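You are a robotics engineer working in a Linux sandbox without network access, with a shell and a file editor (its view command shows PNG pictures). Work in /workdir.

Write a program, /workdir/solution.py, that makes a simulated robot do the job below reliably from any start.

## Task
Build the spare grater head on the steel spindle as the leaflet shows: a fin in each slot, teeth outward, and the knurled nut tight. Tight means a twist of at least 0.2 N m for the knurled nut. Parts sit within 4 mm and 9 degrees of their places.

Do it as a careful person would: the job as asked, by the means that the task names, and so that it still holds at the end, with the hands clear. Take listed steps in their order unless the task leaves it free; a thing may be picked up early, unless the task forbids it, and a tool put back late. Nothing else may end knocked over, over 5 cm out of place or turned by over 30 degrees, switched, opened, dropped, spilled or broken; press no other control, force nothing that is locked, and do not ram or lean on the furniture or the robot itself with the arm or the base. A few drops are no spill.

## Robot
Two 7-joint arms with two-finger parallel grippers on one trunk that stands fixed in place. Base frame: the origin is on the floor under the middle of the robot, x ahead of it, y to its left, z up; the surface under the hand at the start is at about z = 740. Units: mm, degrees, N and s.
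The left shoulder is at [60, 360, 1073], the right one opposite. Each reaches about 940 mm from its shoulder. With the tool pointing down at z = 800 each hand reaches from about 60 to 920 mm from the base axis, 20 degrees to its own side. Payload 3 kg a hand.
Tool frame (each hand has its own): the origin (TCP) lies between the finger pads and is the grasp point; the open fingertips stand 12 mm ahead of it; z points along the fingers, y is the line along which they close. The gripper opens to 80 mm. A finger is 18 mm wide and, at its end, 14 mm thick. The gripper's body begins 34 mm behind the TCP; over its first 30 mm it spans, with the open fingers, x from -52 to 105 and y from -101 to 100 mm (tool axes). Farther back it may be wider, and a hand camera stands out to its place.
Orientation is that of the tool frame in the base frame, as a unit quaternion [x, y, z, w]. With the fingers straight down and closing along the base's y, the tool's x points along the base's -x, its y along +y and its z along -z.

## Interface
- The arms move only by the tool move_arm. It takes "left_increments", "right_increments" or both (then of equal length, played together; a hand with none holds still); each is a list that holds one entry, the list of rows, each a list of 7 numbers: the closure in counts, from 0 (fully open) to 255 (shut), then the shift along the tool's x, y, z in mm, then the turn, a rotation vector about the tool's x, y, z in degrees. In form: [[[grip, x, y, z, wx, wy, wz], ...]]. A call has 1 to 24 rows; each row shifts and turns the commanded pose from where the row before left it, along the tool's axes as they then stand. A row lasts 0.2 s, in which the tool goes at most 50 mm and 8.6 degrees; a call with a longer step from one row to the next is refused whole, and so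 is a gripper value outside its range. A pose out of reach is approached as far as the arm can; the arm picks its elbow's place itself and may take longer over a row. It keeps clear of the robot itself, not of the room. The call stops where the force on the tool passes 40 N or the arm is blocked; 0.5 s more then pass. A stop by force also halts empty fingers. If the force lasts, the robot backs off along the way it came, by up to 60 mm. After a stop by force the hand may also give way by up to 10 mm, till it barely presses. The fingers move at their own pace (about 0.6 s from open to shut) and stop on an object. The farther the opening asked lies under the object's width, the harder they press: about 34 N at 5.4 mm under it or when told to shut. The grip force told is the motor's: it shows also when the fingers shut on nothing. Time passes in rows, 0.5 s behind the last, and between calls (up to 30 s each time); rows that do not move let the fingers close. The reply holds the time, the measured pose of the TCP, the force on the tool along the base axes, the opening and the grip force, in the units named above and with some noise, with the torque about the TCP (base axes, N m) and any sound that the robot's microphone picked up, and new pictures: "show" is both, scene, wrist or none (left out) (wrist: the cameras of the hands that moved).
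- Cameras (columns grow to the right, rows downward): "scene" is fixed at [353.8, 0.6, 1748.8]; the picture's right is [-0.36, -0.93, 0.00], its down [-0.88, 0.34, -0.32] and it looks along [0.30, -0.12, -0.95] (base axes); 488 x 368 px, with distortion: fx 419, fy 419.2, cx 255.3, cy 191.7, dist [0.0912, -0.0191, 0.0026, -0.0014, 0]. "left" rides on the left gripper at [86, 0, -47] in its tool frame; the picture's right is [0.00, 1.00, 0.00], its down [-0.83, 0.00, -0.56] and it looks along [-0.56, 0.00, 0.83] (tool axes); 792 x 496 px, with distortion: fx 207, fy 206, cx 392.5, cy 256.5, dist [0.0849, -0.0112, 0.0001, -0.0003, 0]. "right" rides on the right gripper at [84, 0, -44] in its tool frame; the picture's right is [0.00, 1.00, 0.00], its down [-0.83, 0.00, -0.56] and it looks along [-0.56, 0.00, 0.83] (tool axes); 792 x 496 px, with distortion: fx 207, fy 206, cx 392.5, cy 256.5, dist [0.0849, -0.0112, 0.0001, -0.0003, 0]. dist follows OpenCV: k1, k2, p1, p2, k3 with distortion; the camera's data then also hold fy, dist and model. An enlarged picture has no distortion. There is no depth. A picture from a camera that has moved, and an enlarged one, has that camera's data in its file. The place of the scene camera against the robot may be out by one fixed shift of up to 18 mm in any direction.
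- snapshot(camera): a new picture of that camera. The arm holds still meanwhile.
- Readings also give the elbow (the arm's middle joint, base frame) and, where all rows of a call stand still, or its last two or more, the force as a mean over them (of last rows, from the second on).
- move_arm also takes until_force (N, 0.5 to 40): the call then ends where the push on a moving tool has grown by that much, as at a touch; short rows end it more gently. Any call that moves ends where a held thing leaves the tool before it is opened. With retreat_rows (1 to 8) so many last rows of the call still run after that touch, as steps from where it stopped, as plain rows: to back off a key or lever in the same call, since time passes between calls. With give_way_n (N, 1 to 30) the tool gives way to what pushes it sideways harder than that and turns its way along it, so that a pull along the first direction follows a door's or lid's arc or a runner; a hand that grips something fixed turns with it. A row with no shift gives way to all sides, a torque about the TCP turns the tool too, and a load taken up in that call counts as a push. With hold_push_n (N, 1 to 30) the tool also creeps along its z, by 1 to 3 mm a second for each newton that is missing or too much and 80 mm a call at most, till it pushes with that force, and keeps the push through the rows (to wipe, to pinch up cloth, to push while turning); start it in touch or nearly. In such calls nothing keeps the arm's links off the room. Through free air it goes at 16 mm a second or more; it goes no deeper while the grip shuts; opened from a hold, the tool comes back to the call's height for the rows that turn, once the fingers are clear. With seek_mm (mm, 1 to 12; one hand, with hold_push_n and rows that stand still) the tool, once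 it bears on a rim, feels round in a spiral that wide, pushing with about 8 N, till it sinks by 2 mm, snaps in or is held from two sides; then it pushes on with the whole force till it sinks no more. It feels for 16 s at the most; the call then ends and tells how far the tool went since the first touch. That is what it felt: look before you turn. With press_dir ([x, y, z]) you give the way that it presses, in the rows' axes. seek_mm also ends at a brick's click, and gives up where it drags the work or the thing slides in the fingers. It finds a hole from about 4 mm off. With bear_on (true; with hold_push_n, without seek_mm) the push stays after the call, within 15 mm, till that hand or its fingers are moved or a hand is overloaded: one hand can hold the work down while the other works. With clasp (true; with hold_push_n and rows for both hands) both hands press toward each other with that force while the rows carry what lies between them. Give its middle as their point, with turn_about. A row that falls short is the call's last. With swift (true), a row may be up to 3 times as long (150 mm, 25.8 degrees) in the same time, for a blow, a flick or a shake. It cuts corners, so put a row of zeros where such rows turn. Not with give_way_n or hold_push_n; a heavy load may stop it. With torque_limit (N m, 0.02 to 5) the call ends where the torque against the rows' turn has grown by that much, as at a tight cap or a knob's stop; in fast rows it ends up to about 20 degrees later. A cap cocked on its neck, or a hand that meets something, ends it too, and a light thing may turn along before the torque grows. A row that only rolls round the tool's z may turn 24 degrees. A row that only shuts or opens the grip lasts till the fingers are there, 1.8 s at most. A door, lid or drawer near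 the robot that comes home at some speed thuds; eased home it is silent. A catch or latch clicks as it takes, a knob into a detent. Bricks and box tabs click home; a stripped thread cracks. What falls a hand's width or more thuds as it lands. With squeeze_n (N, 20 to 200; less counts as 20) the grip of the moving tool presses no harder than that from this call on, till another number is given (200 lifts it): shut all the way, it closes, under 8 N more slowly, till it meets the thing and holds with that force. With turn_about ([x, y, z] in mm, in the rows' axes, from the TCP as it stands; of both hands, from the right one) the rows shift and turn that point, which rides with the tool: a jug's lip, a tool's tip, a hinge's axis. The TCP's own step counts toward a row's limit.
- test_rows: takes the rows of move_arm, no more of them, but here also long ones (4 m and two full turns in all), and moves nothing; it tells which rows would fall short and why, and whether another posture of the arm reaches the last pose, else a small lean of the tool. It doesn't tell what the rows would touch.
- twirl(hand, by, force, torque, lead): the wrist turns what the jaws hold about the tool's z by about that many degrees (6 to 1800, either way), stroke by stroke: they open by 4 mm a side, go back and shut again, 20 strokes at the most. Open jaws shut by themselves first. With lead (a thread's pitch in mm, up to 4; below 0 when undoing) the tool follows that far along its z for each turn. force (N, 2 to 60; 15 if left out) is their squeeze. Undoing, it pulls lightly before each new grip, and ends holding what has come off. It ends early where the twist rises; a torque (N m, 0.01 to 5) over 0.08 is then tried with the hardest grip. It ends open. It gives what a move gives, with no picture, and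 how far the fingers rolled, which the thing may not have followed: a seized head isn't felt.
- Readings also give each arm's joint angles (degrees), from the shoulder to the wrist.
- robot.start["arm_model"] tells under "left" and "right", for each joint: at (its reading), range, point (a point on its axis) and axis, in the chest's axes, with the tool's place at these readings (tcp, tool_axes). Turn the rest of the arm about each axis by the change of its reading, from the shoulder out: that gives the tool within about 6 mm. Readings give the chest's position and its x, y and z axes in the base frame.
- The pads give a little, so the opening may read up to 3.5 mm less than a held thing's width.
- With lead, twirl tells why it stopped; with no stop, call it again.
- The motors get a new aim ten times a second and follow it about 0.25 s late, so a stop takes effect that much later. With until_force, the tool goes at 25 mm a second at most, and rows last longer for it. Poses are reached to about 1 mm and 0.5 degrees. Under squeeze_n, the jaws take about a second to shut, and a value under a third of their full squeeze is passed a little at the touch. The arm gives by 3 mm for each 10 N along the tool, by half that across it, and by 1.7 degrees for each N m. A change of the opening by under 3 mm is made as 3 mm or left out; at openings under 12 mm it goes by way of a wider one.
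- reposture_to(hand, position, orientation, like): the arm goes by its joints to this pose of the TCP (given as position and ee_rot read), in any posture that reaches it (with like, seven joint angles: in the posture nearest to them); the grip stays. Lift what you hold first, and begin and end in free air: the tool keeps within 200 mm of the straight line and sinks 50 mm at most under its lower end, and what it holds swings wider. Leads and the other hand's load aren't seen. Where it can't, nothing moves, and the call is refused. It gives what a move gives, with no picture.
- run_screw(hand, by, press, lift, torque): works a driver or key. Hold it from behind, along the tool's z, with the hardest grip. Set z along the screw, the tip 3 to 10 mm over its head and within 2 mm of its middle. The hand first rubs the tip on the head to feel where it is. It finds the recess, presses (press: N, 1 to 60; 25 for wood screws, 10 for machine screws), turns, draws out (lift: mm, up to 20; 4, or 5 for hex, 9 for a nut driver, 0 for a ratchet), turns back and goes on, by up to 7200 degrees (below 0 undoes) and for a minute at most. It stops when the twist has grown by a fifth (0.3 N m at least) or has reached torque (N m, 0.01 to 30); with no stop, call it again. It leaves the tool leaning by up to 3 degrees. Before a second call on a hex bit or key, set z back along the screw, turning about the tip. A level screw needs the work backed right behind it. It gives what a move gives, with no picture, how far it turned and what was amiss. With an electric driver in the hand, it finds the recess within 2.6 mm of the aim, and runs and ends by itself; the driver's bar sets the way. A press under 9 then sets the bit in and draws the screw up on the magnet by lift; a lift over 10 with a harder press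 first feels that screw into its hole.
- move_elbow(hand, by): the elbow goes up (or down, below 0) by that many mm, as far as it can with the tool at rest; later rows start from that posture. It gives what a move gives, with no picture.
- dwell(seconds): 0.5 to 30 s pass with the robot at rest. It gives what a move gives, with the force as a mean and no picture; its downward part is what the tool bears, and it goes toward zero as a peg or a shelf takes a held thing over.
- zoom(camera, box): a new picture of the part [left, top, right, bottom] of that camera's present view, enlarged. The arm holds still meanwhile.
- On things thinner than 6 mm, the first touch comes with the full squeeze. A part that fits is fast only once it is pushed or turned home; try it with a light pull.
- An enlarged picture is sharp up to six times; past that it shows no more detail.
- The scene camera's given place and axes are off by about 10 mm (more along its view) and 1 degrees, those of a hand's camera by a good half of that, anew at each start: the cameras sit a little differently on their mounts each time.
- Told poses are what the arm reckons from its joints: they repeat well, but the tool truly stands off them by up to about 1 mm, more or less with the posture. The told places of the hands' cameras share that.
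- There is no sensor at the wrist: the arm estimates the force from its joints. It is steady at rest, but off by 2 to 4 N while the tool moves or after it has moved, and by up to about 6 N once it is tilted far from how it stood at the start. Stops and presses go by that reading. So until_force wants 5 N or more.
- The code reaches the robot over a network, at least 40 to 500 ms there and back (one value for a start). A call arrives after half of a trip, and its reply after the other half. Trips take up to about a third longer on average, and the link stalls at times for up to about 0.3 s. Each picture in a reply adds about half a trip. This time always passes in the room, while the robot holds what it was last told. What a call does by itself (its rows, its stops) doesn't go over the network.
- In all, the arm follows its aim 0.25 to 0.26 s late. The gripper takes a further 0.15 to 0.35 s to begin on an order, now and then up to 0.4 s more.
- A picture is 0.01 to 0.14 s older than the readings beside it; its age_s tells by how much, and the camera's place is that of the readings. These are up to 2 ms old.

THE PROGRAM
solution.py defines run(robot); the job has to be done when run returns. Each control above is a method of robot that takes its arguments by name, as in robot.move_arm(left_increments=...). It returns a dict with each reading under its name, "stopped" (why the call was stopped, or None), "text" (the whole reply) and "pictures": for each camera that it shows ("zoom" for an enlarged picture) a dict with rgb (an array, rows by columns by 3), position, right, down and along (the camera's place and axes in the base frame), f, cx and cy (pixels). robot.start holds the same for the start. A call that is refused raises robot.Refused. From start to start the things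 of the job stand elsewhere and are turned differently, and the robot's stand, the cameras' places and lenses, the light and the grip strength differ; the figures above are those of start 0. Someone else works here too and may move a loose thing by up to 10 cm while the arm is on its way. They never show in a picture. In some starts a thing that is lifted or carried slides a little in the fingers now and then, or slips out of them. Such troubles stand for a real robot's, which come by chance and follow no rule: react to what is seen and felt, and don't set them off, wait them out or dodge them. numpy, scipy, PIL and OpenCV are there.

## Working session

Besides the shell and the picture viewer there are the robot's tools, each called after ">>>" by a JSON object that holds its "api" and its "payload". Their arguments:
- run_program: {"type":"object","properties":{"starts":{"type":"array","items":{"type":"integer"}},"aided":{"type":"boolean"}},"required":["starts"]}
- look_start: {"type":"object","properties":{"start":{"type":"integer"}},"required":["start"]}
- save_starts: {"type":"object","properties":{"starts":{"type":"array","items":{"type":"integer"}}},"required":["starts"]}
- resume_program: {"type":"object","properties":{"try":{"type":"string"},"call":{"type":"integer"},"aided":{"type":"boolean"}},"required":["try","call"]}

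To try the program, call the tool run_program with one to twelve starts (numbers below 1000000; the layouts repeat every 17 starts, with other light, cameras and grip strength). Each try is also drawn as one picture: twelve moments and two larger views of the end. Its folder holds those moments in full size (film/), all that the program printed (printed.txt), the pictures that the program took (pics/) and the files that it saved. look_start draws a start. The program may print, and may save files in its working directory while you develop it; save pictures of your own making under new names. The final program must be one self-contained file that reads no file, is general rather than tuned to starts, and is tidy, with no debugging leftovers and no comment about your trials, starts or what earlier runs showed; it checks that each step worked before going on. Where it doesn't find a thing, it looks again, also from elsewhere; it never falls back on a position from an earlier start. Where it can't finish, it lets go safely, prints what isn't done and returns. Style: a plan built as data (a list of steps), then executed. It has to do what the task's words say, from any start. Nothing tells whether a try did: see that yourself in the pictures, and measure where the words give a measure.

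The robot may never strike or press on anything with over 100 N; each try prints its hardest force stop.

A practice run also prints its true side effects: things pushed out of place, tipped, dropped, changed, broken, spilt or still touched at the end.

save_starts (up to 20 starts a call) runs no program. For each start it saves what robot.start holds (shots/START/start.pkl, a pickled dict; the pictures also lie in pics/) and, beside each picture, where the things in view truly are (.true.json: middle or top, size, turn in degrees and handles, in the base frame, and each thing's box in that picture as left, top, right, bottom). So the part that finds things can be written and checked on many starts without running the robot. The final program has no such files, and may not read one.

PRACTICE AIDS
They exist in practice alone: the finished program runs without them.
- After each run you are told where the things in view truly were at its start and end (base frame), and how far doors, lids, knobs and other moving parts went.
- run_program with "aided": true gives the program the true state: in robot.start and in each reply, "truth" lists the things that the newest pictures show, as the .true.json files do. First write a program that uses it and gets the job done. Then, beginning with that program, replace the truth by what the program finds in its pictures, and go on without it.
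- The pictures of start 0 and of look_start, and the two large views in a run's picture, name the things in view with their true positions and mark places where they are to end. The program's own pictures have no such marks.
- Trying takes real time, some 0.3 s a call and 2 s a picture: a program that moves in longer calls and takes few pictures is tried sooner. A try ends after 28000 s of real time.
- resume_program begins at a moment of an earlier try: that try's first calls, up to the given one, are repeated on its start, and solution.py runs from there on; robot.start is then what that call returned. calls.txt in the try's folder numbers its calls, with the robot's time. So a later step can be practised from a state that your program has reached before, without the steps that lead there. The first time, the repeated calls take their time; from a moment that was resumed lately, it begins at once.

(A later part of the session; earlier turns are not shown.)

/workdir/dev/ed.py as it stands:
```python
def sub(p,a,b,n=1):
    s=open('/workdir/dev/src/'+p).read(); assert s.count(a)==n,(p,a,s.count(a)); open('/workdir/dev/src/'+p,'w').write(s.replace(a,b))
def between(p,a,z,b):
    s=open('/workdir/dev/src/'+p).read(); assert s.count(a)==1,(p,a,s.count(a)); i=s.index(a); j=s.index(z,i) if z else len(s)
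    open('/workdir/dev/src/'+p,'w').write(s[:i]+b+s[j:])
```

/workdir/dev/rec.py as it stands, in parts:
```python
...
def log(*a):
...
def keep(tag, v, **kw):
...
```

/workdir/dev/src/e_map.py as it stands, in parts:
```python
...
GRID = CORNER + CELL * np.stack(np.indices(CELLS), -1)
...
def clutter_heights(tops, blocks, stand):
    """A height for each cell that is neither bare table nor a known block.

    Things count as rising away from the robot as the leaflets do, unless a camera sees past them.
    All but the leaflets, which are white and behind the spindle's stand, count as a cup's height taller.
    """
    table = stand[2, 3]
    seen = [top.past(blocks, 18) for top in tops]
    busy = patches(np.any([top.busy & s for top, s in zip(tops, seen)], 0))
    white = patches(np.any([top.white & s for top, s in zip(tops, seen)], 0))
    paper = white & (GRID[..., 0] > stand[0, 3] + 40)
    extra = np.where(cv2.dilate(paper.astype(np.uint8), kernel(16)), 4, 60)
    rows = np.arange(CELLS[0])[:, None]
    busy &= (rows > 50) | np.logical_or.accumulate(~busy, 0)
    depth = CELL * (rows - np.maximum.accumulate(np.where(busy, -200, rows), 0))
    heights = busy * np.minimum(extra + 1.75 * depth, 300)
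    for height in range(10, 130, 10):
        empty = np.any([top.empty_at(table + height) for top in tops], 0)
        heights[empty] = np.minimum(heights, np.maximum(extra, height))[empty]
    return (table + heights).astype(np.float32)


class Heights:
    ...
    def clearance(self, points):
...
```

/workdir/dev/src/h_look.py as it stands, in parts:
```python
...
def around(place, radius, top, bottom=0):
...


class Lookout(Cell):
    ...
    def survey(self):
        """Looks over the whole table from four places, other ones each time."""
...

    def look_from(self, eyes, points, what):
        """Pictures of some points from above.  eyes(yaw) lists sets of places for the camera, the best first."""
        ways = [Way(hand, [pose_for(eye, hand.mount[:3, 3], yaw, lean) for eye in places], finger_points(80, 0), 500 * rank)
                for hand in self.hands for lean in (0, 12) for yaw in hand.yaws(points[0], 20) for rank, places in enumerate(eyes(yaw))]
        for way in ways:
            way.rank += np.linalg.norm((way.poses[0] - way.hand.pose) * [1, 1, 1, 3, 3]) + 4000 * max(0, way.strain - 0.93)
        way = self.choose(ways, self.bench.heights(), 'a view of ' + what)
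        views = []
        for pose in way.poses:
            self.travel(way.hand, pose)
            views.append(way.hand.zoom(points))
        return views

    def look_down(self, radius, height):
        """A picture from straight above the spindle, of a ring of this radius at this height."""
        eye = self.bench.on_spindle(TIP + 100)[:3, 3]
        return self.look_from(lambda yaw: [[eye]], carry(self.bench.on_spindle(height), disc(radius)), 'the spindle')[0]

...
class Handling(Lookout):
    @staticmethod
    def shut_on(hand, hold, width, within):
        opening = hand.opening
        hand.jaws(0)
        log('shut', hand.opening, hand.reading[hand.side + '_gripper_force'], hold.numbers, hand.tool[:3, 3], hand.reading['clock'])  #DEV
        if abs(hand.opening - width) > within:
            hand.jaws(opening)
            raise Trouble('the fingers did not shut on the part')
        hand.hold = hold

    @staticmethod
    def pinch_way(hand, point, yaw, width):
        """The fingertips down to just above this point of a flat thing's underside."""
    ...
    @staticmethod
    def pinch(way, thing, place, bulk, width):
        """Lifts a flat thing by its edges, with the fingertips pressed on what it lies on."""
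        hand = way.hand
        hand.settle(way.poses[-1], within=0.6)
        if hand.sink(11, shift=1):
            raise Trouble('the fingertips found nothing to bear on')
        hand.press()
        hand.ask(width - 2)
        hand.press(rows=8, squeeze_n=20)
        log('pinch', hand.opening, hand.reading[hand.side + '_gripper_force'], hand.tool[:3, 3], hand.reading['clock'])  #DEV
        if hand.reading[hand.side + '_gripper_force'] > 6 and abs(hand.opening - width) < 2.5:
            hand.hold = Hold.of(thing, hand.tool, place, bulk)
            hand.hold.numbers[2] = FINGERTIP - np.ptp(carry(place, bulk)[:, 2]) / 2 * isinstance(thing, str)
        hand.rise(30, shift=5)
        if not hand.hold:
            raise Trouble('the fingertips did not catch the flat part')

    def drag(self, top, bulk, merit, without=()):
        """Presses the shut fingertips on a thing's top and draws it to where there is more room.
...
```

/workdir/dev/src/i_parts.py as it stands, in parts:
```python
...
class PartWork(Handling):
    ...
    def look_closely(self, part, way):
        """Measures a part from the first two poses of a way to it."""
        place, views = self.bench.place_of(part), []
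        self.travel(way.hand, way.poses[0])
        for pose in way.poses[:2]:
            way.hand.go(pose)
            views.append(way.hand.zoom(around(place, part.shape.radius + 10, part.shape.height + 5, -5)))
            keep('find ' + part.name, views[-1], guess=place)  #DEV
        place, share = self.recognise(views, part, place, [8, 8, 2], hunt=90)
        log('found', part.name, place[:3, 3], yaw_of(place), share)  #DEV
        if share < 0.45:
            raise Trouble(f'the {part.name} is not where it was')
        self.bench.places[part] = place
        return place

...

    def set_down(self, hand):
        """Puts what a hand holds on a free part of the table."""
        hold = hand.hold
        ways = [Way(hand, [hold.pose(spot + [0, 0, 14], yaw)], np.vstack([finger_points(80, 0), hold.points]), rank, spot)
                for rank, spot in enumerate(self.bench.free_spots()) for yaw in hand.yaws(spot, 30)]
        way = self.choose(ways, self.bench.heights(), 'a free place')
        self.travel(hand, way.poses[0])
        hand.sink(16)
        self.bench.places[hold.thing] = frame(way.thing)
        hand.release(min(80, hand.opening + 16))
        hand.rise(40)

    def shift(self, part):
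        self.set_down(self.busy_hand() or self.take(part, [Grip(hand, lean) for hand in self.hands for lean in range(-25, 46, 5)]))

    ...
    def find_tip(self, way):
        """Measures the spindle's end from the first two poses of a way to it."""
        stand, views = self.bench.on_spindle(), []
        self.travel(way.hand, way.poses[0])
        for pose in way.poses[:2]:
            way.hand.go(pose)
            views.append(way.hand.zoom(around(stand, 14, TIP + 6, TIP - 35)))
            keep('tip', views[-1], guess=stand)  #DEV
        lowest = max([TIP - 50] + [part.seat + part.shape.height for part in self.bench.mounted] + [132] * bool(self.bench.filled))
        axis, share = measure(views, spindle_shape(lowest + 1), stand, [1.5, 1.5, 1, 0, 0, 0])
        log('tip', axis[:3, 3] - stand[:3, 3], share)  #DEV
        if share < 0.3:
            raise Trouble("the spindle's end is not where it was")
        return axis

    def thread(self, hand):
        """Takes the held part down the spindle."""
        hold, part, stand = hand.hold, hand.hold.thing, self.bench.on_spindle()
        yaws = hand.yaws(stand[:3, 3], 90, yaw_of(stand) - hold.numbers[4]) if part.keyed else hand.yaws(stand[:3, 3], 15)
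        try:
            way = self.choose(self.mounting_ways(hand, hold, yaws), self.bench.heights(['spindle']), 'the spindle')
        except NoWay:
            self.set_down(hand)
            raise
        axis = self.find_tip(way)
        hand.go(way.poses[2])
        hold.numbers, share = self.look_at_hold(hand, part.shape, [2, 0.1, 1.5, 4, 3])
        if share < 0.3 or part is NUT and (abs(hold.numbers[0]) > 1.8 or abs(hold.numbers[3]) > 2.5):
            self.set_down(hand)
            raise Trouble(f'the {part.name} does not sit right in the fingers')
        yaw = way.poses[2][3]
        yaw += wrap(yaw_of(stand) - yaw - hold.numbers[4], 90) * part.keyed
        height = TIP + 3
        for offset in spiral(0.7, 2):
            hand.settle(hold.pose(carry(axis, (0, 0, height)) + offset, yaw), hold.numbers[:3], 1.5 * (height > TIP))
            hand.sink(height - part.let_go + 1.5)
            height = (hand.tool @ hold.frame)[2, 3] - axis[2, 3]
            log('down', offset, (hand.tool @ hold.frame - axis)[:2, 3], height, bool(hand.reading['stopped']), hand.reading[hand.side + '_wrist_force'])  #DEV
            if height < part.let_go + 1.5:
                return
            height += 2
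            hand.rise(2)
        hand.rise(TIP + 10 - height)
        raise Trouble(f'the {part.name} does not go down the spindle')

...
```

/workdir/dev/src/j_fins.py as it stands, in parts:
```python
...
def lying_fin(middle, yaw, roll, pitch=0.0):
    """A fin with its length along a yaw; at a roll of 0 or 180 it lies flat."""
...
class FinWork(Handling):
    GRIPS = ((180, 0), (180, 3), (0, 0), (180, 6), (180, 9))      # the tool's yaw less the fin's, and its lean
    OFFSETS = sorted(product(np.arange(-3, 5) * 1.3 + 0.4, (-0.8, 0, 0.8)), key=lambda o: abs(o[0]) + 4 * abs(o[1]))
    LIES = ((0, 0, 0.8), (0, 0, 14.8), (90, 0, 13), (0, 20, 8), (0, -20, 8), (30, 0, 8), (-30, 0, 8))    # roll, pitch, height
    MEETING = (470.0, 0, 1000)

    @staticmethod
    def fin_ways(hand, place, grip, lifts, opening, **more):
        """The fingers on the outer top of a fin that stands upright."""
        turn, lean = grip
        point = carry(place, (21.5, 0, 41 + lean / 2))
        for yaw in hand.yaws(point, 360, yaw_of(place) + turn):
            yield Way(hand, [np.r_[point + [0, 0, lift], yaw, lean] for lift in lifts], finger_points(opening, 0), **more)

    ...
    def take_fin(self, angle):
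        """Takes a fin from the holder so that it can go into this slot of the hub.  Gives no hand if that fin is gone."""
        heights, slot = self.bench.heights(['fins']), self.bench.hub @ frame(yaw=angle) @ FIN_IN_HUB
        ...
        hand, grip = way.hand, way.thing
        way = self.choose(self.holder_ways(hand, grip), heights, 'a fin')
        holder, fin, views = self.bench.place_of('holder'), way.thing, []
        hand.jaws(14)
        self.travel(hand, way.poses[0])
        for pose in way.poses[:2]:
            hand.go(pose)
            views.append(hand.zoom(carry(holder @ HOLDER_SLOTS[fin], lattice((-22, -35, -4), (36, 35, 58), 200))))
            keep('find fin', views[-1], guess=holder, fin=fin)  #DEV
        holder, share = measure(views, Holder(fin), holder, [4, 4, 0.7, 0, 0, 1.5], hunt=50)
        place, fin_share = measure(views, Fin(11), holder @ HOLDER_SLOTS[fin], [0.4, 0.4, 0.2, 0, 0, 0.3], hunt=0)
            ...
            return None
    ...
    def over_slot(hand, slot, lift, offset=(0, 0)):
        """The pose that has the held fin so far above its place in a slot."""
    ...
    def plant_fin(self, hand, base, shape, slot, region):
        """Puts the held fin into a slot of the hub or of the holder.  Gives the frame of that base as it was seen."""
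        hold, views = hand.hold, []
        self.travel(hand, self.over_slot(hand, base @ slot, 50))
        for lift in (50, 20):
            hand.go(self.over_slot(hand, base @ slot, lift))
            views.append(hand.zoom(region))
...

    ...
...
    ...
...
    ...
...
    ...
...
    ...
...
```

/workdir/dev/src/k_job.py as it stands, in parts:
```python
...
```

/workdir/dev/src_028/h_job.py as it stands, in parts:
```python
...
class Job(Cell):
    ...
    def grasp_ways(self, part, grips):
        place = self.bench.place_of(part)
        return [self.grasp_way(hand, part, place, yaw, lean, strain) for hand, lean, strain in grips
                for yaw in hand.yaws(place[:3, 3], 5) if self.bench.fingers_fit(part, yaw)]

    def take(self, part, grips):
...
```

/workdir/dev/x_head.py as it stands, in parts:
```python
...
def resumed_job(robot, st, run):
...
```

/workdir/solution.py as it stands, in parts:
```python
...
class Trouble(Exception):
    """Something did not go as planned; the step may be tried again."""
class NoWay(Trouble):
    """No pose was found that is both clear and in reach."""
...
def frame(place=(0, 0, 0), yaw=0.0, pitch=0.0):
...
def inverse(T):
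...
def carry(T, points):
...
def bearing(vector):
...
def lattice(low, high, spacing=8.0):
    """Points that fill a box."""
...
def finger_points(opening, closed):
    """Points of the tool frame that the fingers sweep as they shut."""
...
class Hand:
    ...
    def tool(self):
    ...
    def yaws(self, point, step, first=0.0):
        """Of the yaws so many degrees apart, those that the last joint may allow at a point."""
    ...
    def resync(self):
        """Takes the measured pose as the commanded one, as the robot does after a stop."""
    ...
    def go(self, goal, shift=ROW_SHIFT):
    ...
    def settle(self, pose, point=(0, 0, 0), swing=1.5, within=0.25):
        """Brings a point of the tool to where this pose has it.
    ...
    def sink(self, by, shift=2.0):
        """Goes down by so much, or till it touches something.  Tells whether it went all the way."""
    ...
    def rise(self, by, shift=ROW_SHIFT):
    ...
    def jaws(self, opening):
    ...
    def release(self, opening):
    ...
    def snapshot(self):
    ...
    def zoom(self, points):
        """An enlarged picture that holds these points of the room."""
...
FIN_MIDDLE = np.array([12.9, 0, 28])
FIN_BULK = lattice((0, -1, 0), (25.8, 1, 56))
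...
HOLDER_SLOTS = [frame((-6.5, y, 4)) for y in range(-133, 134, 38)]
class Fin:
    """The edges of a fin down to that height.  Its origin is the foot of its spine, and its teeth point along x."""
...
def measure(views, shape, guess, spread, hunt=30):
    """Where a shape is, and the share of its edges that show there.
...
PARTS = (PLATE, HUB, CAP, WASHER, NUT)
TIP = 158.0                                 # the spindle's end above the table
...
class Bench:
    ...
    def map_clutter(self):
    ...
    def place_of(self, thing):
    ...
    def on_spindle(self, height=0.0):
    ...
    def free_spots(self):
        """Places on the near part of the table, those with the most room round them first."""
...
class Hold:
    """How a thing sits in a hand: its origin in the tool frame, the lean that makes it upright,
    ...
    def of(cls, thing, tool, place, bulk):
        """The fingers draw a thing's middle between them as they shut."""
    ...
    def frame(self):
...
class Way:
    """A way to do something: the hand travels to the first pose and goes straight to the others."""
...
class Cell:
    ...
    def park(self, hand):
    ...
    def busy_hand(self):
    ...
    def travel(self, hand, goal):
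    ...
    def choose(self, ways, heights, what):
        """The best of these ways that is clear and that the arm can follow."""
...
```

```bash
            keep('base for fin', views[-1], guess=base, slot=slot, hold=hold.numbers)  #DEV
        base, share = measure(views, shape, base, [1.5, 1.5, 0.7, 0, 0, 2], hunt=30)
        log('base', base[:3, 3], yaw_of(base), share)  #DEV
        lift = 17
        for offset in self.OFFSETS:
            hand.settle(self.over_slot(hand, base @ slot, lift, offset), hold.numbers[:3])
            hand.sink(lift + 1, shift=1.5)
            depth = (inverse(base @ slot) @ hand.tool @ hold.frame)[2, 3]
            log('down', np.array(offset), (inverse(base @ slot) @ hand.tool @ hold.frame)[:3, 3], bool(hand.reading['stopped']), hand.reading[hand.side + '_wrist_force'])  #DEV
            if depth < 7:
                hand.release(8)
                hand.rise(25, shift=10)
                return base
            lift = max(depth, 10) + 2
            hand.rise(lift - depth)
        raise Trouble('the fin does not go into its slot')

    def insert_fin(self, angle):
        hand = self.busy_hand()
        while not hand or hand.hold.thing == 'fin':
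            if hand or not self.bench.fins:
                self.return_fin(hand)
            hand = self.take_fin(angle)
        fin, hub = hand.hold.thing, self.bench.hub
        self.bench.hub = self.plant_fin(hand, hub, HUB_SHAPE, frame(yaw=angle) @ FIN_IN_HUB, around(hub, 29, 15))
        self.bench.fins.remove(fin)

    def is_filled(self, angle):
        """Sees whether a fin stands in a slot: from above it shows its grey rim on the blue hub, or a dark face."""
        view = self.look_down(44, 100)
        keep('seat fin', view, guess=self.bench.hub, angle=angle)  #DEV
        along, across = np.meshgrid(np.arange(18, 23.1, 0.5), np.arange(-7, 7.1, 0.25), indexing='ij')
        rgb = colours_at(view, carry(self.bench.hub @ frame(yaw=angle), np.dstack([along, across, np.full(along.shape, 14)])))
        blueness, light = np.diff(chroma(rgb))[..., 0], rgb[..., 1]
        rim = np.median(blueness.min(1)) < 0.5 * np.median(blueness)
        face = np.median(np.mean(light < 0.7 * np.percentile(light, 85), axis=1)) > 0.35
        log('seat fin', rim, face)  #DEV
        if not (rim or face):
            return False
        self.bench.filled.append(angle)
        return True

    # ------------------------------------------------------------ a fin that was dropped

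    def fin_near(self, point):
        """The frame of a fin that lies or stands near a point of the table, if there is one."""
        guesses = [lying_fin(point + [0, 0, height], yaw, face + roll, pitch)
                   for roll, pitch, height in self.LIES for face in (0, 180) for yaw in range(0, 360, 8)]
        place, share = best_of(self.look_at(point), Fin(0), guesses)
        log('stray', point, carry(place, FIN_MIDDLE), bearing(place[:3, 2]), 'tilt', np.degrees(np.arccos(abs(place[2, 1]))), share)  #DEV
        return place if share > 0.66 else None

    def find_strays(self):
        """Looks for all fins that are neither in the holder nor in the hub."""
        bench = self.bench
        self.survey()
        for point in bench.news([bench.place_of('holder')[:3, 3], *(point for hand in self.hands for point in hand.losses)])[:6]:
            with suppress(Trouble):
                place = self.fin_near(point)
                if place is not None and all(np.linalg.norm(place - known) > 8 for known in bench.strays):
                    bench.strays.append(place)
            if len(bench.strays) + len(bench.filled) == len(SLOT_ANGLES):
                break
        if not bench.strays:
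            raise Trouble('a fin is not to be seen')
        bench.map_clutter()

    def pinch_ways(self, place):
        """Across a flat fin's width, with the camera at its foot."""
        point = carry(place, (FIN_MIDDLE[0], 0, 21)) - [0, 0, 1]
        return [self.pinch_way(hand, point, yaw, 2 * FIN_MIDDLE[0]) for hand in self.hands for yaw in hand.yaws(point, 360, bearing(place[:3, 2]))]

    def draw_out(self, place):
        """Drags a fin so that it ends flat and in the open.  One that stands is drawn to its side.  Gives where it should be."""
        heights, middle, bulk = self.bench.heights(), carry(place, FIN_MIDDLE), carry(place, FIN_BULK)
        stands, below = abs(place[2, 1]) < 0.7, np.r_[middle[:2], self.bench.table]

        def merit(shift):
            ways = self.pinch_ways(lying_fin(below + shift, bearing(place[:3, 2]), 0))
            return 5 * max((self.clearance(way, heights) for way in ways), default=0) + 100 * stands * abs(place[:3, 1] @ shift) / np.linalg.norm(shift)

        shift = self.drag(np.r_[middle[:2], bulk[:, 2].max() if stands else middle[2] + 1], bulk, merit)
        return below + (15 * shift / np.linalg.norm(shift) if stands else shift)

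    def pinch_stray(self):
        self.find_strays()
        place = self.bench.strays.pop(0)
        for _ in range(4):
            if abs(place[2, 1]) > 0.99:
                with suppress(NoWay):
                    way = self.choose(self.pinch_ways(place), self.bench.heights(), 'the dropped fin')
                    break
            place = self.fin_near(self.draw_out(place))
            if place is None:
                raise Trouble('the dropped fin is not where it was drawn to')
        else:
            raise Trouble('the dropped fin does not come to lie in the open')
        hand, views = way.hand, []
        place = lying_fin(carry(place, FIN_MIDDLE), bearing(place[:3, 2]), 180 * (place[2, 1] * lying_fin((0, 0, 0), 0, 0)[2, 1] < 0))
        hand.jaws(2 * FIN_MIDDLE[0] + 8)
        self.travel(hand, way.poses[0])
        for pose in way.poses[:2]:
            hand.go(pose)
            views.append(hand.zoom(around(frame(carry(place, FIN_MIDDLE)), 36, 0)))
            keep('flat fin', views[-1], guess=place)  #DEV
        place, share = measure(views, Fin(0), place, [3, 3, 3, 0, 3, 0])
        log('flat fin', carry(place, FIN_MIDDLE), bearing(place[:3, 2]), share)  #DEV
        way = next((way for way in self.pinch_ways(place) if way.hand is hand), None)
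        if share < 0.4 or not way:
            raise Trouble('the dropped fin is not where it was')
        self.pinch(way, 'fin', place, FIN_BULK, 2 * FIN_MIDDLE[0])
        return hand

    def hand_over(self, giver):
        """The hand that has a fin by its edges holds it upright, and the other takes it by its faces from above."""
        taker, level = self.other(giver), np.array([*self.MEETING, -90 * giver.outward, 0])
        self.travel(giver, level)
        taker.jaws(24)
        try:
            giver.go(level - [0, 0, 0, 0, 90])
            place = giver.tool @ giver.hold.frame
            view = giver.zoom(around(place, 30, 58))
            keep('offered', view, guess=place)  #DEV
            guess = place  #DEV
            place, share = measure([view], Fin(0), place, [1, 0.5, 3, 3, 3, 1], hunt=40)
            log('offered', (inverse(guess) @ place)[:3].ravel(), share, giver.joints)  #DEV
            if share < 0.35:
                giver.lose()
                raise Trouble('the fin is no longer in the fingertips')
            views, yaw = [], wrap(yaw_of(place), 180)
            for aside, lift in ((45, 75), (45, 35), (0, 35)):
                taker.go(np.r_[carry(place, (21.5, 0, 46 + lift)) + [0, aside * taker.outward, 0], yaw, 0])
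                if lift < 50:
                    views.append(taker.zoom(around(place, 30, 60, 25)))
                    keep('taking', views[-1], guess=place)  #DEV
            guess = place  #DEV
            place, share = measure(views, Fin(33), place, [1.5, 1.5, 1.5, 1, 1, 1])
            log('taking', (inverse(guess) @ place)[:3].ravel(), share)  #DEV
            taker.jaws(12)
            taker.settle(np.r_[carry(place, (21.5, 0, 46)) + [0, 0, 26], wrap(yaw_of(place), 180), 0], within=0.4)
            if not taker.sink(26, shift=3):
                raise Trouble('the fingers met something on their way to the fin')
            self.shut_on(taker, Hold.of('fin', taker.tool, place, FIN_BULK), 1.5, 0.9)
            giver.release(44)
            giver.go(giver.pose + [0, 25 * giver.outward, 0, 0, 0])
        finally:
            for hand, pose in ((taker, raised(taker.pose, self.WAITING[taker.side][2] - taker.pose[2])), (taker, self.WAITING[taker.side]), (giver, level)):
                hand.resync()
                hand.go(pose)
        return taker

    def return_fin(self, hand=None):
        """Brings a fin that was dropped back into the holder."""
        hand = hand or self.pinch_stray()
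        if abs(hand.hold.numbers[3]) > 45:
            hand = self.hand_over(hand)
        holder, ways = self.bench.place_of('holder'), []
        empty = [fin for fin in range(len(HOLDER_SLOTS)) if fin not in self.bench.fins]
        for fin in empty:
            slot = holder @ HOLDER_SLOTS[fin]
            with suppress(NoWay):
                ways.append(Way(hand, [self.over_slot(hand, slot, lift) for lift in (50, 14)],
                                np.vstack([finger_points(8, 0), hand.hold.points]), abs(slot[1, 3]), fin))
                ways[-1].poses.append(self.over_slot(hand, slot, 14))
        fin = self.choose(ways, self.bench.heights(), 'the fin holder').thing
        shape = Holder(open_slots=[other for other in empty if other != fin])
        region = carry(holder @ HOLDER_SLOTS[fin], lattice((-22, -48, 0), (36, 48, 10), 200))
        self.bench.places['holder'] = self.plant_fin(hand, holder, shape, HOLDER_SLOTS[fin], region)
        self.bench.fins.append(fin)
        self.bench.lifted.add(fin)


E
cat > src/k_job.py <<'E'
# ---------------------------------------------------------------- the plan

class Job(PartWork, FinWork):
    TRIES = 6

    def withdraw(self):
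        for hand in self.hands:
            self.park(hand)

    def recover(self):
        for hand in self.hands:
            hand.resync()
            log('recover', hand.side, hand.pose, hand.opening, hand.hold is not None)  #DEV
            keep('recover', hand.snapshot())  #DEV
            self.straighten(hand)
        if not self.busy_hand() and self.bench.surveys:
            self.survey()

    def carry_out(self, step):
        """Does a step till its check says that it worked.  Tells whether it did."""
        for attempt in range(self.TRIES):
            try:
                if attempt:
                    self.recover()
                    if step.check and not self.busy_hand() and step.check(self, *step.arguments):
                        return True
                step.action(self, *step.arguments)
                if not step.check or step.check(self, *step.arguments):
                    return True
                raise Trouble('the check did not show it done')
            except (Trouble, self.robot.Refused) as trouble:
                print(f'Could not {step.name}: {trouble}.')
                log(f'TROUBLE {step.name}: {trouble}.')  #DEV
        return False

    def give_up(self):
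        """Puts down what is held and takes the hands away."""
        for hand in self.hands:
            with suppress(Trouble, self.robot.Refused):
                hand.resync()
                if hand.hold:
                    (self.set_down if hand.hold.thing in PARTS else self.return_fin)(hand)
            with suppress(Trouble, self.robot.Refused):
                self.straighten(hand)
                self.park(hand)


@dataclass
class Step:
    name: str
    action: object
    check: object = None        # the actions without one raise Trouble where they fail
    arguments: tuple = ()


PLAN = [Step('find the cameras', Job.find_cameras),
        Step('look over the table', Job.survey),
        Step('find the spindle', Job.find_spindle),
        Step('make room round the knurled nut', Job.make_room, None, (NUT,)),
        Step('make room round the nose cap', Job.make_room, None, (CAP,)),
        Step('put on the brass plate', Job.put_on, Job.is_on, (PLATE,)),
        Step('put on the slotted hub', Job.put_on, Job.is_on, (HUB,)),
        *(Step(f'put a fin in the slot at {angle} degrees', Job.insert_fin, Job.is_filled, (angle,)) for angle in SLOT_ANGLES),
        Step('put on the nose cap', Job.put_on, Job.is_on, (CAP,)),
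        Step('put on the red washer', Job.put_on, Job.is_on, (WASHER,)),
        Step('screw the knurled nut tight', Job.screw_on, Job.is_on, (NUT,)),
        Step('take the hands away', Job.withdraw)]


def run(robot):
    job = Job(robot)
    for index, step in enumerate(PLAN):
        log('==', step.name)  #DEV
        if not job.carry_out(step):
            job.give_up()
            print('Not done:', '; '.join(left.name for left in PLAN[index:]))
            return
    print('The grater head is built.')
E
python3 - <<'E'
import sys; sys.path.insert(0,'/workdir/dev')
from ed import *
sub('b_hand.py',"FLANGE = (0, 0, -207)","FINGERTIP, FLANGE = 12.0, (0, 0, -207)")
sub('f_bench.py',"""        self.strays = []            # the""","""        self.lifted = set()         # the holder's slots whose fin may have been lost
        self.balks = Counter()      # the failed grasps at each of them
        self.strays = []            # the""")
sub('a_geometry.py',"from contextlib","from collections import Counter\nfrom contextlib")
sub('j_fins.py',"""                ways[-1].poses.append(self.over_slot(hand, slot, 14))
""","")
E
cd /workdir; dev/build.sh; python3 -m pyflakes solution.py 2>/dev/null | head
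```

```text
1829 solution.py
```

```bash
cd /workdir/dev; python3 - <<'E'
from ed import *
sub('h_look.py',"""            hand.hold = Hold.of(thing, hand.tool, place, bulk)
            hand.hold.numbers[2] = FINGERTIP - np.ptp(carry(place, bulk)[:, 2]) / 2 * isinstance(thing, str)
""","""            flush = frame((0, 0, hand.tool[2, 3] - FINGERTIP - carry(place, bulk)[:, 2].min()))
            hand.hold = Hold.of(thing, hand.tool, flush @ place, bulk)
""")
sub('j_fins.py',"180 * (place[2, 1] * lying_fin((0, 0, 0), 0, 0)[2, 1] < 0))","180 * (place[2, 1] < 0))")
E
cat > x_ret.py <<'E'
def _run(robot):
    job = resumed_job(robot, 16, '019_start16'); job.bench.fins = [7]
    for h in job.hands: job.park(h); h.posture = list(h.joints)
    job.survey(); job.bench.first_oddity *= 0
    job.hands[0].losses.append(np.array([450., 50, 900]))
    for k in range(2):
        log('=== return', k)
        try: job.return_fin(job.busy_hand())
        except (Trouble, robot.Refused) as t:
            log('TROUBLE', t)
            for h in job.hands: h.resync(); keep('recover', h.snapshot())
E
cd /workdir; cat dev/src/*.py dev/rec.py dev/x_head.py dev/x_ret.py > solution.py; python3 -m py_compile solution.py
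```

```text
(no output)
```

>>> {"api": "resume_program", "payload": {"try": "019_start16", "call": 254, "aided": true}}

```text
start 16: the program ran to its end; ended at 750 s after 241 calls; force stops 0; side effects: none; picture: runs/029_start16/film.png
truly, at the start (base frame, mm): brass back plate middle [831.0, 70.0, 760.0], turned -18.0 degrees; slotted hub middle [767.0, -222.0, 747.0], turned 175.0 degrees; toothed fin middle [658.0, 53.0, 772.0], turned 174.0 degrees; toothed fin middle [654.0, 15.0, 772.0], turned 174.0 degrees; toothed fin middle [650.0, -22.0, 772.0], turned 174.0 degrees; toothed fin middle [646.0, -60.0, 772.0], turned 174.0 degrees; toothed fin middle [642.0, -98.0, 772.0], turned 174.0 degrees; toothed fin middle [637.0, -136.0, 772.0], turned 174.0 degrees; toothed fin middle [633.0, -173.0, 772.0], turned 174.0 degrees; toothed fin middle [629.0, -211.0, 772.0], turned 174.0 degrees; nose cap middle [822.0, -146.0, 749.0], turned 66.0 degrees; fibre washer middle [760.0, 93.0, 759.0], turned -18.0 degrees; knurled nut middle [562.0, -97.0, 750.0], turned 38.0 degrees; perforated sleeve middle [695.0, 285.0, 769.0], turned 0.0 degrees; steel spindle middle [785.0, -45.0, 825.0], turned -90.0 degrees; fin holder middle [650.0, -80.0, 747.0], turned -96.0 degrees
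truly, at the end (base frame, mm): brass back plate middle [831.0, 70.0, 760.0], turned -18.0 degrees; slotted hub middle [767.0, -222.0, 747.0], turned 175.0 degrees; toothed fin middle [679.0, -22.0, 772.0], turned 172.0 degrees; toothed fin middle [569.0, -43.0, 741.0], turned 83.0 degrees; toothed fin middle [536.0, -139.0, 741.0], turned -169.0 degrees; toothed fin middle [705.0, -162.0, 741.0], turned -166.0 degrees; toothed fin middle [531.0, -181.0, 753.0], turned -129.0 degrees; toothed fin middle [654.0, -201.0, 755.0], turned 172.0 degrees; toothed fin middle [609.0, -77.0, 741.0], turned 172.0 degrees; toothed fin middle [646.0, -247.0, 772.0], turned 172.0 degrees; nose cap middle [822.0, -146.0, 749.0], turned 66.0 degrees; fibre washer middle [760.0, 93.0, 759.0], turned -18.0 degrees; knurled nut middle [562.0, -97.0, 750.0], turned 38.0 degrees; fin holder middle [672.0, -117.0, 747.0], turned -98.0 degrees; steel spindle middle [785.0, -45.0, 825.0], turned -90.0 degrees; washer rest middle [798.0, 81.0, 749.0], turned -108.0 degrees
```

```bash
cd /workdir; grep -v 'peaks\|^at \|^elbow' runs/029_start16/log.txt | cut -c1-230
```

```text
survey {'holder': [650.0, -82.0, 740.0, 174.0], 'stand': [784.0, -44.0, 740.0, -0.0], 'rest': [796.0, 82.0, 740.0, -14.0], 'drain disc': [822.0, 238.0, 740.0, -0.0], 'brass plate': [840.0, 70.0, 758.0, -0.0], 'slotted hub': [768.0
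=== return 0
survey {'stand': [784.0, -44.0, 740.0, -0.0], 'holder': [650.0, -80.0, 740.0, 174.0], 'rest': [794.0, 82.0, 740.0, -18.0], 'drain disc': [820.0, 238.0, 740.0, -0.0], 'brass plate': [838.0, 68.0, 758.0, -0.0], 'slotted hub': [768.0
  news [(np.float64(450.0), np.float64(50.0), np.float64(0.85)), (np.float64(644.0), np.float64(-90.0), np.float64(0.77)), (np.float64(610.0), np.float64(-72.0), np.float64(0.82)), (np.float64(572.0), np.float64(-44.0), np.float64
chose a view of the table left [471.15  96.56 852.08  20.     0.  ] clear 16 of 189 strain 0.82
stray [450.  50. 740.] [445.11  54.76 741.13] 98.33 tilt 0.94 0.93
chose a view of the table left [625.4  -49.19 835.07  60.    12.  ] clear 16 of 149 strain 0.95
stray [644. -90. 740.] [643.3  -89.28 755.63] -96.43 tilt 2.76 0.91
chose a view of the table left [591.4  -31.19 835.07  60.    12.  ] clear 16 of 181 strain 0.89
stray [610. -72. 740.] [610.24 -76.1  741.42] 82.62 tilt 0.26 0.89
chose a view of the table left [553.4   -3.19 835.07  60.    12.  ] clear 16 of 183 strain 0.84
stray [572. -44. 740.] [570.28 -41.77 740.87] 173.42 tilt 1.53 0.95
chose a view of the table right [ 686.04 -147.35  840.18  -20.      0.  ] clear 16 of 96 strain 0.80
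stray [ 638. -168.  740.] [ 635.6  -166.34  754.65] -96.36 tilt 2.70 0.90
chose a view of the table right [578.08 -98.17 840.18   0.     0.  ] clear 16 of 120 strain 0.79
stray [ 540. -134.  740.] [ 537.27 -139.08  740.67] -79.02 tilt 1.30 0.84
chose draw a part out right [485.11  54.76 757.   180.     0.  ] clear 16 of 173 strain 0.84
drag [40.  0. -0.] [445.5  54.3 753.8] [445.11  54.76 742.13]
  dragged [486.   56.6 753.7] None
chose a view of the table right [459.31  18.93 822.95 180.    12.  ] clear 16 of 186 strain 0.89
stray [485.11  54.76 740.  ] [484.81  56.13 740.74] 98.69 tilt 2.79 0.90
chose the dropped fin right [485.87  49.22 756.96  98.69   0.  ] clear 16 of 1 strain 0.82
flat fin [484.98  56.74 740.9 ] 98.08 0.66
   settle [-0.03  0.51 -0.8 ]
pinch 24.90 17.40 [486.7  50.  752.2] 551.20
offered [ 1.   -0.   -0.03 -0.94  0.    1.   -0.    0.26  0.03  0.    1.    0.07] 0.83 [17.5, 10.4, 5.1, 140.3, 109.9, 78.3, -152.8]
taking [ 1.   -0.    0.01 -0.18  0.    1.   -0.   -1.24 -0.01  0.    1.   -0.34] 0.75
   settle [-1.88  0.37  0.13]
   settle [-0.48  0.37 -0.07]
   settle [ 0.62 -0.33  0.13]
   settle [0.12 0.27 0.63]
shut 0.90 31.70 [-20.15  -0.2   45.89  -1.45 179.62] [ 462.1   11.9 1021.2] 578.70
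chose the fin holder left [645.21  16.09 803.37  -5.62  -1.45] clear 16 of 3 strain 0.82
base [650.72 -80.35 740.99] 173.92 0.88
   settle [ 0.5  -0.57 -0.47]
   settle [-0.2  -0.17  0.53]
   settle [ 0.4  -0.07  0.43]
   settle [ 0.4   0.43 -0.97]
down [0.4 0. ] [-0.15  0.47 -0.33] False [-0.3, 1.0, -1.0]
=== return 1
survey {'stand': [784.0, -44.0, 740.0, -0.0], 'holder': [650.0, -80.0, 740.0, 174.0], 'rest': [796.0, 82.0, 740.0, -14.0], 'drain disc': [820.0, 238.0, 740.0, -0.0], 'brass plate': [842.0, 72.0, 758.0, -0.0], 'slotted hub': [768.0
  news [(np.float64(644.0), np.float64(-90.0), np.float64(0.78)), (np.float64(608.0), np.float64(-72.0), np.float64(0.82)), (np.float64(574.0), np.float64(-46.0), np.float64(0.79)), (np.float64(638.0), np.float64(-166.0), np.float
chose a view of the table right [593.93 -74.94 840.18 120.     0.  ] clear 16 of 149 strain 0.82
stray [644. -90. 740.] [642.79 -90.87 755.57] -96.64 tilt 1.96 0.87
chose a view of the table right [557.93 -56.94 840.18 120.     0.  ] clear 16 of 181 strain 0.79
stray [608. -72. 740.] [609.97 -77.87 742.05] 82.41 tilt 8.24 0.77
chose a view of the table right [523.93 -30.94 840.18 120.     0.  ] clear 16 of 186 strain 0.78
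stray [574. -46. 740.] [570.01 -43.73 741.78] 172.32 tilt 2.17 0.99
chose a view of the table right [ 585.8  -168.97  840.18  140.      0.  ] clear 16 of 98 strain 0.79
stray [ 638. -166.  740.] [ 635.   -165.89  755.35] -96.59 tilt 2.09 0.89
chose a view of the table right [ 499.21 -148.87  822.95  140.     12.  ] clear 10 of 117 strain 0.89
stray [ 542. -138.  740.] [ 537.24 -139.2   741.78] -79.34 tilt 1.72 0.90
chose a view of the table right [ 745.92 -137.83  840.18  180.      0.  ] clear 6 of 28 strain 0.92
stray [ 784. -102.  740.] [783.94 -98.55 750.41] 179.91 tilt 6.81 0.56
chose draw a part out right [ 702.79 -194.8   757.     45.      0.  ] clear 16 of 82 strain 0.82
drag [  60.   -103.92   -0.  ] [642.9 -90.  767.9] [642.79 -90.87 756.57]
  dragged [ 703.  -192.3  766.2] None
chose a view of the table right [ 699.51 -150.76  822.95   40.     12.  ] clear 16 of 96 strain 0.91
stray [ 702.79 -194.8   740.  ] [ 688.95 -201.36  765.27] 82.24 tilt 87.02 0.43
TROUBLE the dropped fin is not where it was drawn to
cpu 107.57
```

```bash
cd /workdir/dev; python3 - <<'E'
from ed import *
sub('e_map.py',"busy &= (rows > 50) | np.logical_or.accumulate(~busy, 0)","busy &= (GRID[..., 0] > 420) | np.logical_or.accumulate(~busy, 0)")
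# set_down moves to Handling
between('i_parts.py',"    def set_down(self","    def shift(self",'''    def put_aside(self, hand):
        part = hand.hold.thing
        self.bench.places[part] = self.set_down(hand)

''')
sub('i_parts.py',"self.set_down(self.busy_hand() or","self.put_aside(self.busy_hand() or")
sub('i_parts.py',"            self.set_down(hand)\n","            self.put_aside(hand)\n",2)
sub('h_look.py',"""    @staticmethod
    def pinch_way(hand, point, yaw, width):
        \"\"\"The fingertips down to just above this point of a flat thing's underside.\"\"\"
        return Way(hand, [np.r_[point + [0, 0, FINGERTIP + lift], yaw, 0] for lift in (70, 30, 5)], finger_points(width + 8, width))
""","""    def set_down(self, hand, suits=lambda place: True):
        \"\"\"Puts what a hand holds on a free part of the table.  Gives its frame there.\"\"\"
        hold = hand.hold
        places = [(rank, yaw, frame(spot, yaw + hold.numbers[4])) for rank, spot in enumerate(self.bench.free_spots()) for yaw in hand.yaws(spot, 30)]
        ways = [Way(hand, [hold.pose(place[:3, 3] + [0, 0, 14], yaw)], np.vstack([finger_points(80, 0), hold.points]), rank, place)
                for rank, yaw, place in places if suits(place)]
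        for way in ways:
            way.rank += 100 * max(0, way.strain - 0.88)
        way = self.choose(ways, self.bench.heights(), 'a free place')
        self.travel(hand, way.poses[0])
        hand.sink(16)
        hand.release(min(80, hand.opening + 16))
        hand.rise(40)
        return way.thing

    @staticmethod
    def pinch_way(hand, point, yaw, width, rank=0):
        \"\"\"The fingertips down to just above this point of a flat thing's underside.\"\"\"
        return Way(hand, [np.r_[point + [0, 0, FINGERTIP + lift], yaw, 0] for lift in (70, 30, 5)], finger_points(width + 8, width), rank, width)
""")
sub('h_look.py',"""    def pinch(way, thing, place, bulk, width):""","""    def pinch(way, thing, place, bulk):""")
sub('h_look.py',"""        hand = way.hand
        hand.settle(way.poses[-1], within=0.6)""","""        hand, width = way.hand, way.thing
        hand.settle(way.poses[-1], within=0.6)""")
between('j_fins.py',"    def pinch_ways(self","    def hand_over(",'''    def pinch_ways(self, place, pinches):
        return [self.pinch_way(hand, carry(place, (u, 0, v)) - [0, 0, 1], yaw, width, rank)
                for rank, (u, v, turn, width) in enumerate(pinches) for hand in self.hands
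                for yaw in hand.yaws(place[:3, 3], 360, bearing(place[:3, 2]) + turn)]

    def pinch_room(self, place, heights):
        """The room for the pinch that allows a hand-over."""
        return max((self.clearance(way, heights) for way in self.pinch_ways(place, self.PINCHES[:1])), default=0)

    def draw_out(self, place):
        """Drags a fin so that it ends flat and in the open.  Gives the point where it should be then.

        One that stands is tipped over sideways; one that leans is drawn by its low end, so that its prop stays.
        """
        heights, middle, bulk = self.bench.heights(), carry(place, FIN_MIDDLE), carry(place, FIN_BULK)
        stands, below = abs(place[2, 1]) < 0.7, np.r_[middle[:2], self.bench.table]
        if bulk[:, 2].min() > self.bench.table + 6 and np.linalg.norm(below - self.bench.on_spindle()[:3, 3]) > 60:
            raise NoWay('the dropped fin lies on something that would be dragged along')

        def merit(shift):
            sideways = abs(place[:3, 1] @ shift) / np.linalg.norm(shift)
            return 5 * self.pinch_room(lying_fin(below + shift, bearing(place[:3, 2]), 0), heights) + 100 * stands * sideways

        low = 0.7 * middle + 0.3 * bulk[bulk[:, 2] < bulk[:, 2].min() + 3].mean(0) + [0, 0, 3]
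        shift = self.drag(np.r_[middle[:2], bulk[:, 2].max()] if stands else low, bulk, merit)
        return below + (15 * shift / np.linalg.norm(shift) if stands else shift)

    def lift_flat_fin(self, place):
        """Pinches a flat fin for a hand-over.  Where there is no room for that, lays it in the open and gives that point."""
        heights = self.bench.heights()
        plan = self.choose(self.pinch_ways(place, self.PINCHES), heights, 'the dropped fin')
        place = lying_fin(carry(place, FIN_MIDDLE), bearing(place[:3, 2]), 180 * (place[2, 1] < 0))
        plan.hand.jaws(plan.thing + 8)
        views = self.look_along(plan, around(frame(carry(place, FIN_MIDDLE)), 36, 0))
        place, share = measure(views, Fin(0), place, [3, 3, 3, 0, 3, 0])
        log('flat fin', carry(place, FIN_MIDDLE), bearing(place[:3, 2]), share, 'pinch', plan.rank)  #DEV
        way = next((way for way in self.pinch_ways(place, self.PINCHES) if way.hand is plan.hand and way.rank == plan.rank), None)
        if share < 0.4 or not way:
            raise Trouble('the dropped fin is not where it was')
        if not way.rank:
            return self.pinch(way, 'fin', place, FIN_BULK)
        under = frame(carry(place, FIN_MIDDLE) - [0, 0, 1], bearing(place[:3, 2]))
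        self.pinch(way, 'flat fin', under, carry(inverse(under) @ place, FIN_BULK))
        return self.set_down(way.hand, lambda there: self.pinch_room(there @ inverse(under) @ place, heights) >= 10)[:3, 3]

    def pinch_stray(self, place):
        for _ in range(5):
            try:
                if abs(place[2, 1]) < 0.98:
                    raise NoWay('the dropped fin does not lie flat')
                point = self.lift_flat_fin(place)
            except NoWay:
                if self.busy_hand():
                    raise
                point = self.draw_out(place)
            if self.busy_hand():
                return self.busy_hand()
            place = self.fin_near(point)
            if place is None:
                break
        raise Trouble('the dropped fin did not come to lie in the open')

''')
sub('j_fins.py',"""    MEETING = (470.0, 0, 1000)
""","""    # a point of the fin, the tool's yaw less that of the fin's length, and the width; only the first allows a hand-over
    PINCHES = ((12.9, 21, 0, 25.8), (12.9, 28, 180, 25.8), (3, 28, 90, 56), (3, 28, -90, 56))
    MEETING = (470.0, 0, 1000)
""")
sub('j_fins.py',"""        hand = hand or self.pinch_stray()
        if abs(""","""        if hand and hand.hold.thing == 'flat fin':
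            self.set_down(hand)
        if not self.busy_hand():
            self.find_strays()
            hand = self.pinch_stray(self.bench.strays.pop(0))
        if abs(""")
sub('j_fins.py',"while not hand or hand.hold.thing == 'fin':","while not hand or hand.hold.thing not in self.bench.fins:")
sub('j_fins.py',"""        holder, fin, views = self.bench.place_of('holder'), way.thing, []
        hand.jaws(14)
        self.travel(hand, way.poses[0])
        for pose in way.poses[:2]:
            hand.go(pose)
            views.append(hand.zoom(carry(holder @ HOLDER_SLOTS[fin], lattice((-22, -35, -4), (36, 35, 58), 200))))
            keep('find fin', views[-1], guess=holder, fin=fin)  #DEV
""","""        holder, fin = self.bench.place_of('holder'), way.thing
        hand.jaws(14)
        views = self.look_along(way, carry(holder @ HOLDER_SLOTS[fin], lattice((-22, -35, -4), (36, 35, 58), 200)))
        for view in views: keep('find fin', view, guess=holder, fin=fin)  #DEV
""")
sub('j_fins.py',"""        hold, views = hand.hold, []
        self.travel(hand, self.over_slot(hand, base @ slot, 50))
        for lift in (50, 20):
            hand.go(self.over_slot(hand, base @ slot, lift))
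            views.append(hand.zoom(region))
            keep('base for fin', views[-1], guess=base, slot=slot, hold=hold.numbers)  #DEV
""","""        hold = hand.hold
        views = self.look_along(Way(hand, [self.over_slot(hand, base @ slot, lift) for lift in (50, 20)], None), region)
        for view in views: keep('base for fin', view, guess=base, slot=slot, hold=hold.numbers)  #DEV
""")
sub('j_fins.py',"""        place, share = measure(views, Fin(0), place, [3, 3, 3, 0, 3, 0])
""","""        for view in views: keep('flat fin', view, guess=place)  #DEV
        place, share = measure(views, Fin(0), place, [3, 3, 3, 0, 3, 0])
""")
sub('i_parts.py',"""        place, views = self.bench.place_of(part), []
        self.travel(way.hand, way.poses[0])
        for pose in way.poses[:2]:
            way.hand.go(pose)
            views.append(way.hand.zoom(around(place, part.shape.radius + 10, part.shape.height + 5, -5)))
            keep('find ' + part.name, views[-1], guess=place)  #DEV
""","""        place = self.bench.place_of(part)
        views = self.look_along(way, around(place, part.shape.radius + 10, part.shape.height + 5, -5))
        for view in views: keep('find ' + part.name, view, guess=place)  #DEV
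""")
sub('i_parts.py',"""        stand, views = self.bench.on_spindle(), []
        self.travel(way.hand, way.poses[0])
        for pose in way.poses[:2]:
            way.hand.go(pose)
            views.append(way.hand.zoom(around(stand, 14, TIP + 6, TIP - 35)))
            keep('tip', views[-1], guess=stand)  #DEV
""","""        stand = self.bench.on_spindle()
        views = self.look_along(way, around(stand, 14, TIP + 6, TIP - 35))
        for view in views: keep('tip', view, guess=stand)  #DEV
""")
between('h_look.py',"""        way = self.choose(ways, self.bench.heights(), 'a view of ' + what)""","    def look_down","""        return self.look_along(self.choose(ways, self.bench.heights(), 'a view of ' + what), points)

""")
sub('h_look.py',"""    def look_from(self""","""    def look_along(self, way, points):
        \"\"\"Pictures of some points from the first two poses of a way.\"\"\"
        self.travel(way.hand, way.poses[0])
        views = [way.hand.zoom(points)]
        for pose in way.poses[1:2]:
            way.hand.go(pose)
            views.append(way.hand.zoom(points))
        return views

    def look_from(self""")
sub('k_job.py',"(self.set_down if hand.hold.thing in PARTS","(self.put_aside if hand.hold.thing in PARTS")
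E
cat > x_ret.py <<'E'
def _run(robot):
    job = resumed_job(robot, 7, '019_start7'); b = job.bench; b.fins = []
    for h in job.hands: job.park(h); h.posture = list(h.joints)
    job.survey(); b.first_oddity *= 0
    pts = [np.array(eval(l[4:l.index(']') + 1])) for l in open('/workdir/runs/019_start7/log.txt') if l.startswith('FIN')]
    F = {}
    for i, p in enumerate(pts[:6]):
        p[2] = 740; F[i] = job.fin_near(p)
    F[6] = lying_fin(np.array([591., -186, 756]), 105, 0); F[7] = lying_fin(np.array([606., -169, 755]), 66, 0)
    b.strays = [f for f in F.values() if f is not None]; b.map_clutter()
    for i, todo in ((3, 'drag'), (0, 'all'), (1, 'drag'), (4, 'relay'), (5, 'drag')):
        log('=== stray', i, todo)
        place = F.pop(i); b.strays = [f for f in F.values() if f is not None]
        try:
            if todo == 'drag': F[i] = job.fin_near(job.draw_out(place))
            if todo == 'relay':
                job.PINCHES = (Job.PINCHES[0], Job.PINCHES[2], Job.PINCHES[3]); ch = job.choose
                job.choose = lambda ways, h, what: ch([w for w in ways if what != 'the dropped fin' or w.rank], h, what)
                F[i] = job.fin_near(job.lift_flat_fin(place)); job.choose = ch
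            if todo == 'all': job.return_fin(job.pinch_stray(place))
        except (Trouble, robot.Refused) as t:
            log('TROUBLE', t)
            for h in job.hands: h.resync(); keep('recover', h.snapshot())
E
cd /workdir; cat dev/src/*.py dev/rec.py dev/x_head.py dev/x_ret.py > solution.py; python3 -m py_compile solution.py
```

```text
(no output)
```

>>> {"api": "resume_program", "payload": {"try": "019_start7", "call": 268, "aided": true}}

```text
start 7: the program ran to its end; ended at 438 s after 71 calls; force stops 0; side effects: none; picture: runs/030_start7/film.png
truly, at the start (base frame, mm): brass back plate middle [819.0, 17.0, 760.0], turned 3.0 degrees; slotted hub middle [687.0, -353.0, 747.0], turned 97.0 degrees; toothed fin middle [528.0, 63.0, 772.0], turned -166.0 degrees; toothed fin middle [537.0, 26.0, 772.0], turned -166.0 degrees; toothed fin middle [547.0, -11.0, 772.0], turned -166.0 degrees; toothed fin middle [556.0, -48.0, 772.0], turned -166.0 degrees; toothed fin middle [565.0, -85.0, 772.0], turned -166.0 degrees; toothed fin middle [575.0, -122.0, 772.0], turned -166.0 degrees; toothed fin middle [584.0, -158.0, 772.0], turned -166.0 degrees; toothed fin middle [593.0, -195.0, 772.0], turned -166.0 degrees; nose cap middle [775.0, -236.0, 749.0], turned -135.0 degrees; fibre washer middle [745.0, 14.0, 759.0], turned 3.0 degrees; knurled nut middle [600.0, -269.0, 750.0], turned -121.0 degrees; perforated sleeve middle [645.0, 235.0, 769.0], turned 0.0 degrees; steel cup middle [605.0, 345.0, 757.0], turned 0.0 degrees; drain disc middle [775.0, 190.0, 755.0], turned 0.0 degrees
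truly, at the end (base frame, mm): brass back plate middle [819.0, 17.0, 760.0], turned 3.0 degrees; slotted hub middle [687.0, -353.0, 747.0], turned 97.0 degrees; toothed fin middle [487.0, 52.0, 747.0], turned 102.0 degrees; toothed fin middle [490.0, 4.0, 753.0], turned -163.0 degrees; toothed fin middle [538.0, -152.0, 741.0], turned 169.0 degrees; toothed fin middle [474.0, -78.0, 753.0], turned 176.0 degrees; toothed fin middle [575.0, -53.0, 755.0], turned 157.0 degrees; toothed fin middle [556.0, -199.0, 748.0], turned 104.0 degrees; toothed fin middle [591.0, -186.0, 756.0], turned -165.0 degrees; toothed fin middle [606.0, -169.0, 755.0], turned 156.0 degrees; nose cap middle [775.0, -236.0, 749.0], turned -135.0 degrees; fibre washer middle [745.0, 14.0, 759.0], turned 3.0 degrees; knurled nut middle [600.0, -269.0, 750.0], turned -121.0 degrees; fin holder middle [567.0, -63.0, 747.0], turned -76.0 degrees; steel spindle middle [735.0, -95.0, 825.0], turned -90.0 degrees; washer rest middle [785.0, 16.0, 749.0], turned -87.0 degrees
^^^^^^^^^^^
  File "solution.py", line 1882, in _run
    if todo == 'drag': F[i] = job.fin_near(job.draw_out(place))
                                           ~~~~~~~~~~~~^^^^^^^
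  File "solution.py", line 1629, in draw_out
    heights, middle, bulk = self.bench.heights(), carry(place, FIN_MIDDLE), carry(place, FIN_BULK)
                                                  ~~~~~^^^^^^^^^^^^^^^^^^^
  File "solution.py", line 56, in carry
    return np.asarray(points, float) @ T[:3, :3].T + T[:3, 3]
                                       ~^^^^^^^^
TypeError: 'NoneType' object is not subscriptable
```

```bash
cd /workdir; grep -v 'peaks\|^at \|^elbow\|a view of' runs/030_start7/log.txt | cut -c1-200
```

```text
survey {'holder': [566.0, -64.0, 740.0, -166.0], 'stand': [734.0, -94.0, 740.0, -0.0], 'rest': [782.0, 14.0, 740.0, 2.0], 'drain disc': [772.0, 186.0, 740.0, -0.0], 'brass plate': [826.0, 12.0, 758.0,
stray [487.  52. 740.] [486.68  52.52 747.83] -164.06 tilt 21.14 0.97
stray [490.   4. 740.] [489.24   4.05 753.49] -163.21 tilt 89.91 0.83
stray [ 538. -152.  740.] [ 537.65 -151.77  741.87] -101.10 tilt 2.25 0.93
stray [474. -78. 740.] [473.96 -76.97 750.71] 174.71 tilt 88.38 0.64
stray [575. -53. 740.] [574.72 -52.69 755.7 ] 66.61 tilt 1.03 0.80
stray [ 556. -199.  740.] [ 555.89 -199.29  748.44] -160.20 tilt 25.30 0.76
=== stray 3 drag
CRASH Traceback (most recent call last): /   File "solution.py", line 1847, in run /     try: _run(Spy(robot)) /          ~~~~^^^^^^^^^^^^ /   File "solution.py", line 1882, in _run /     if todo == '
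cpu 44.77
```

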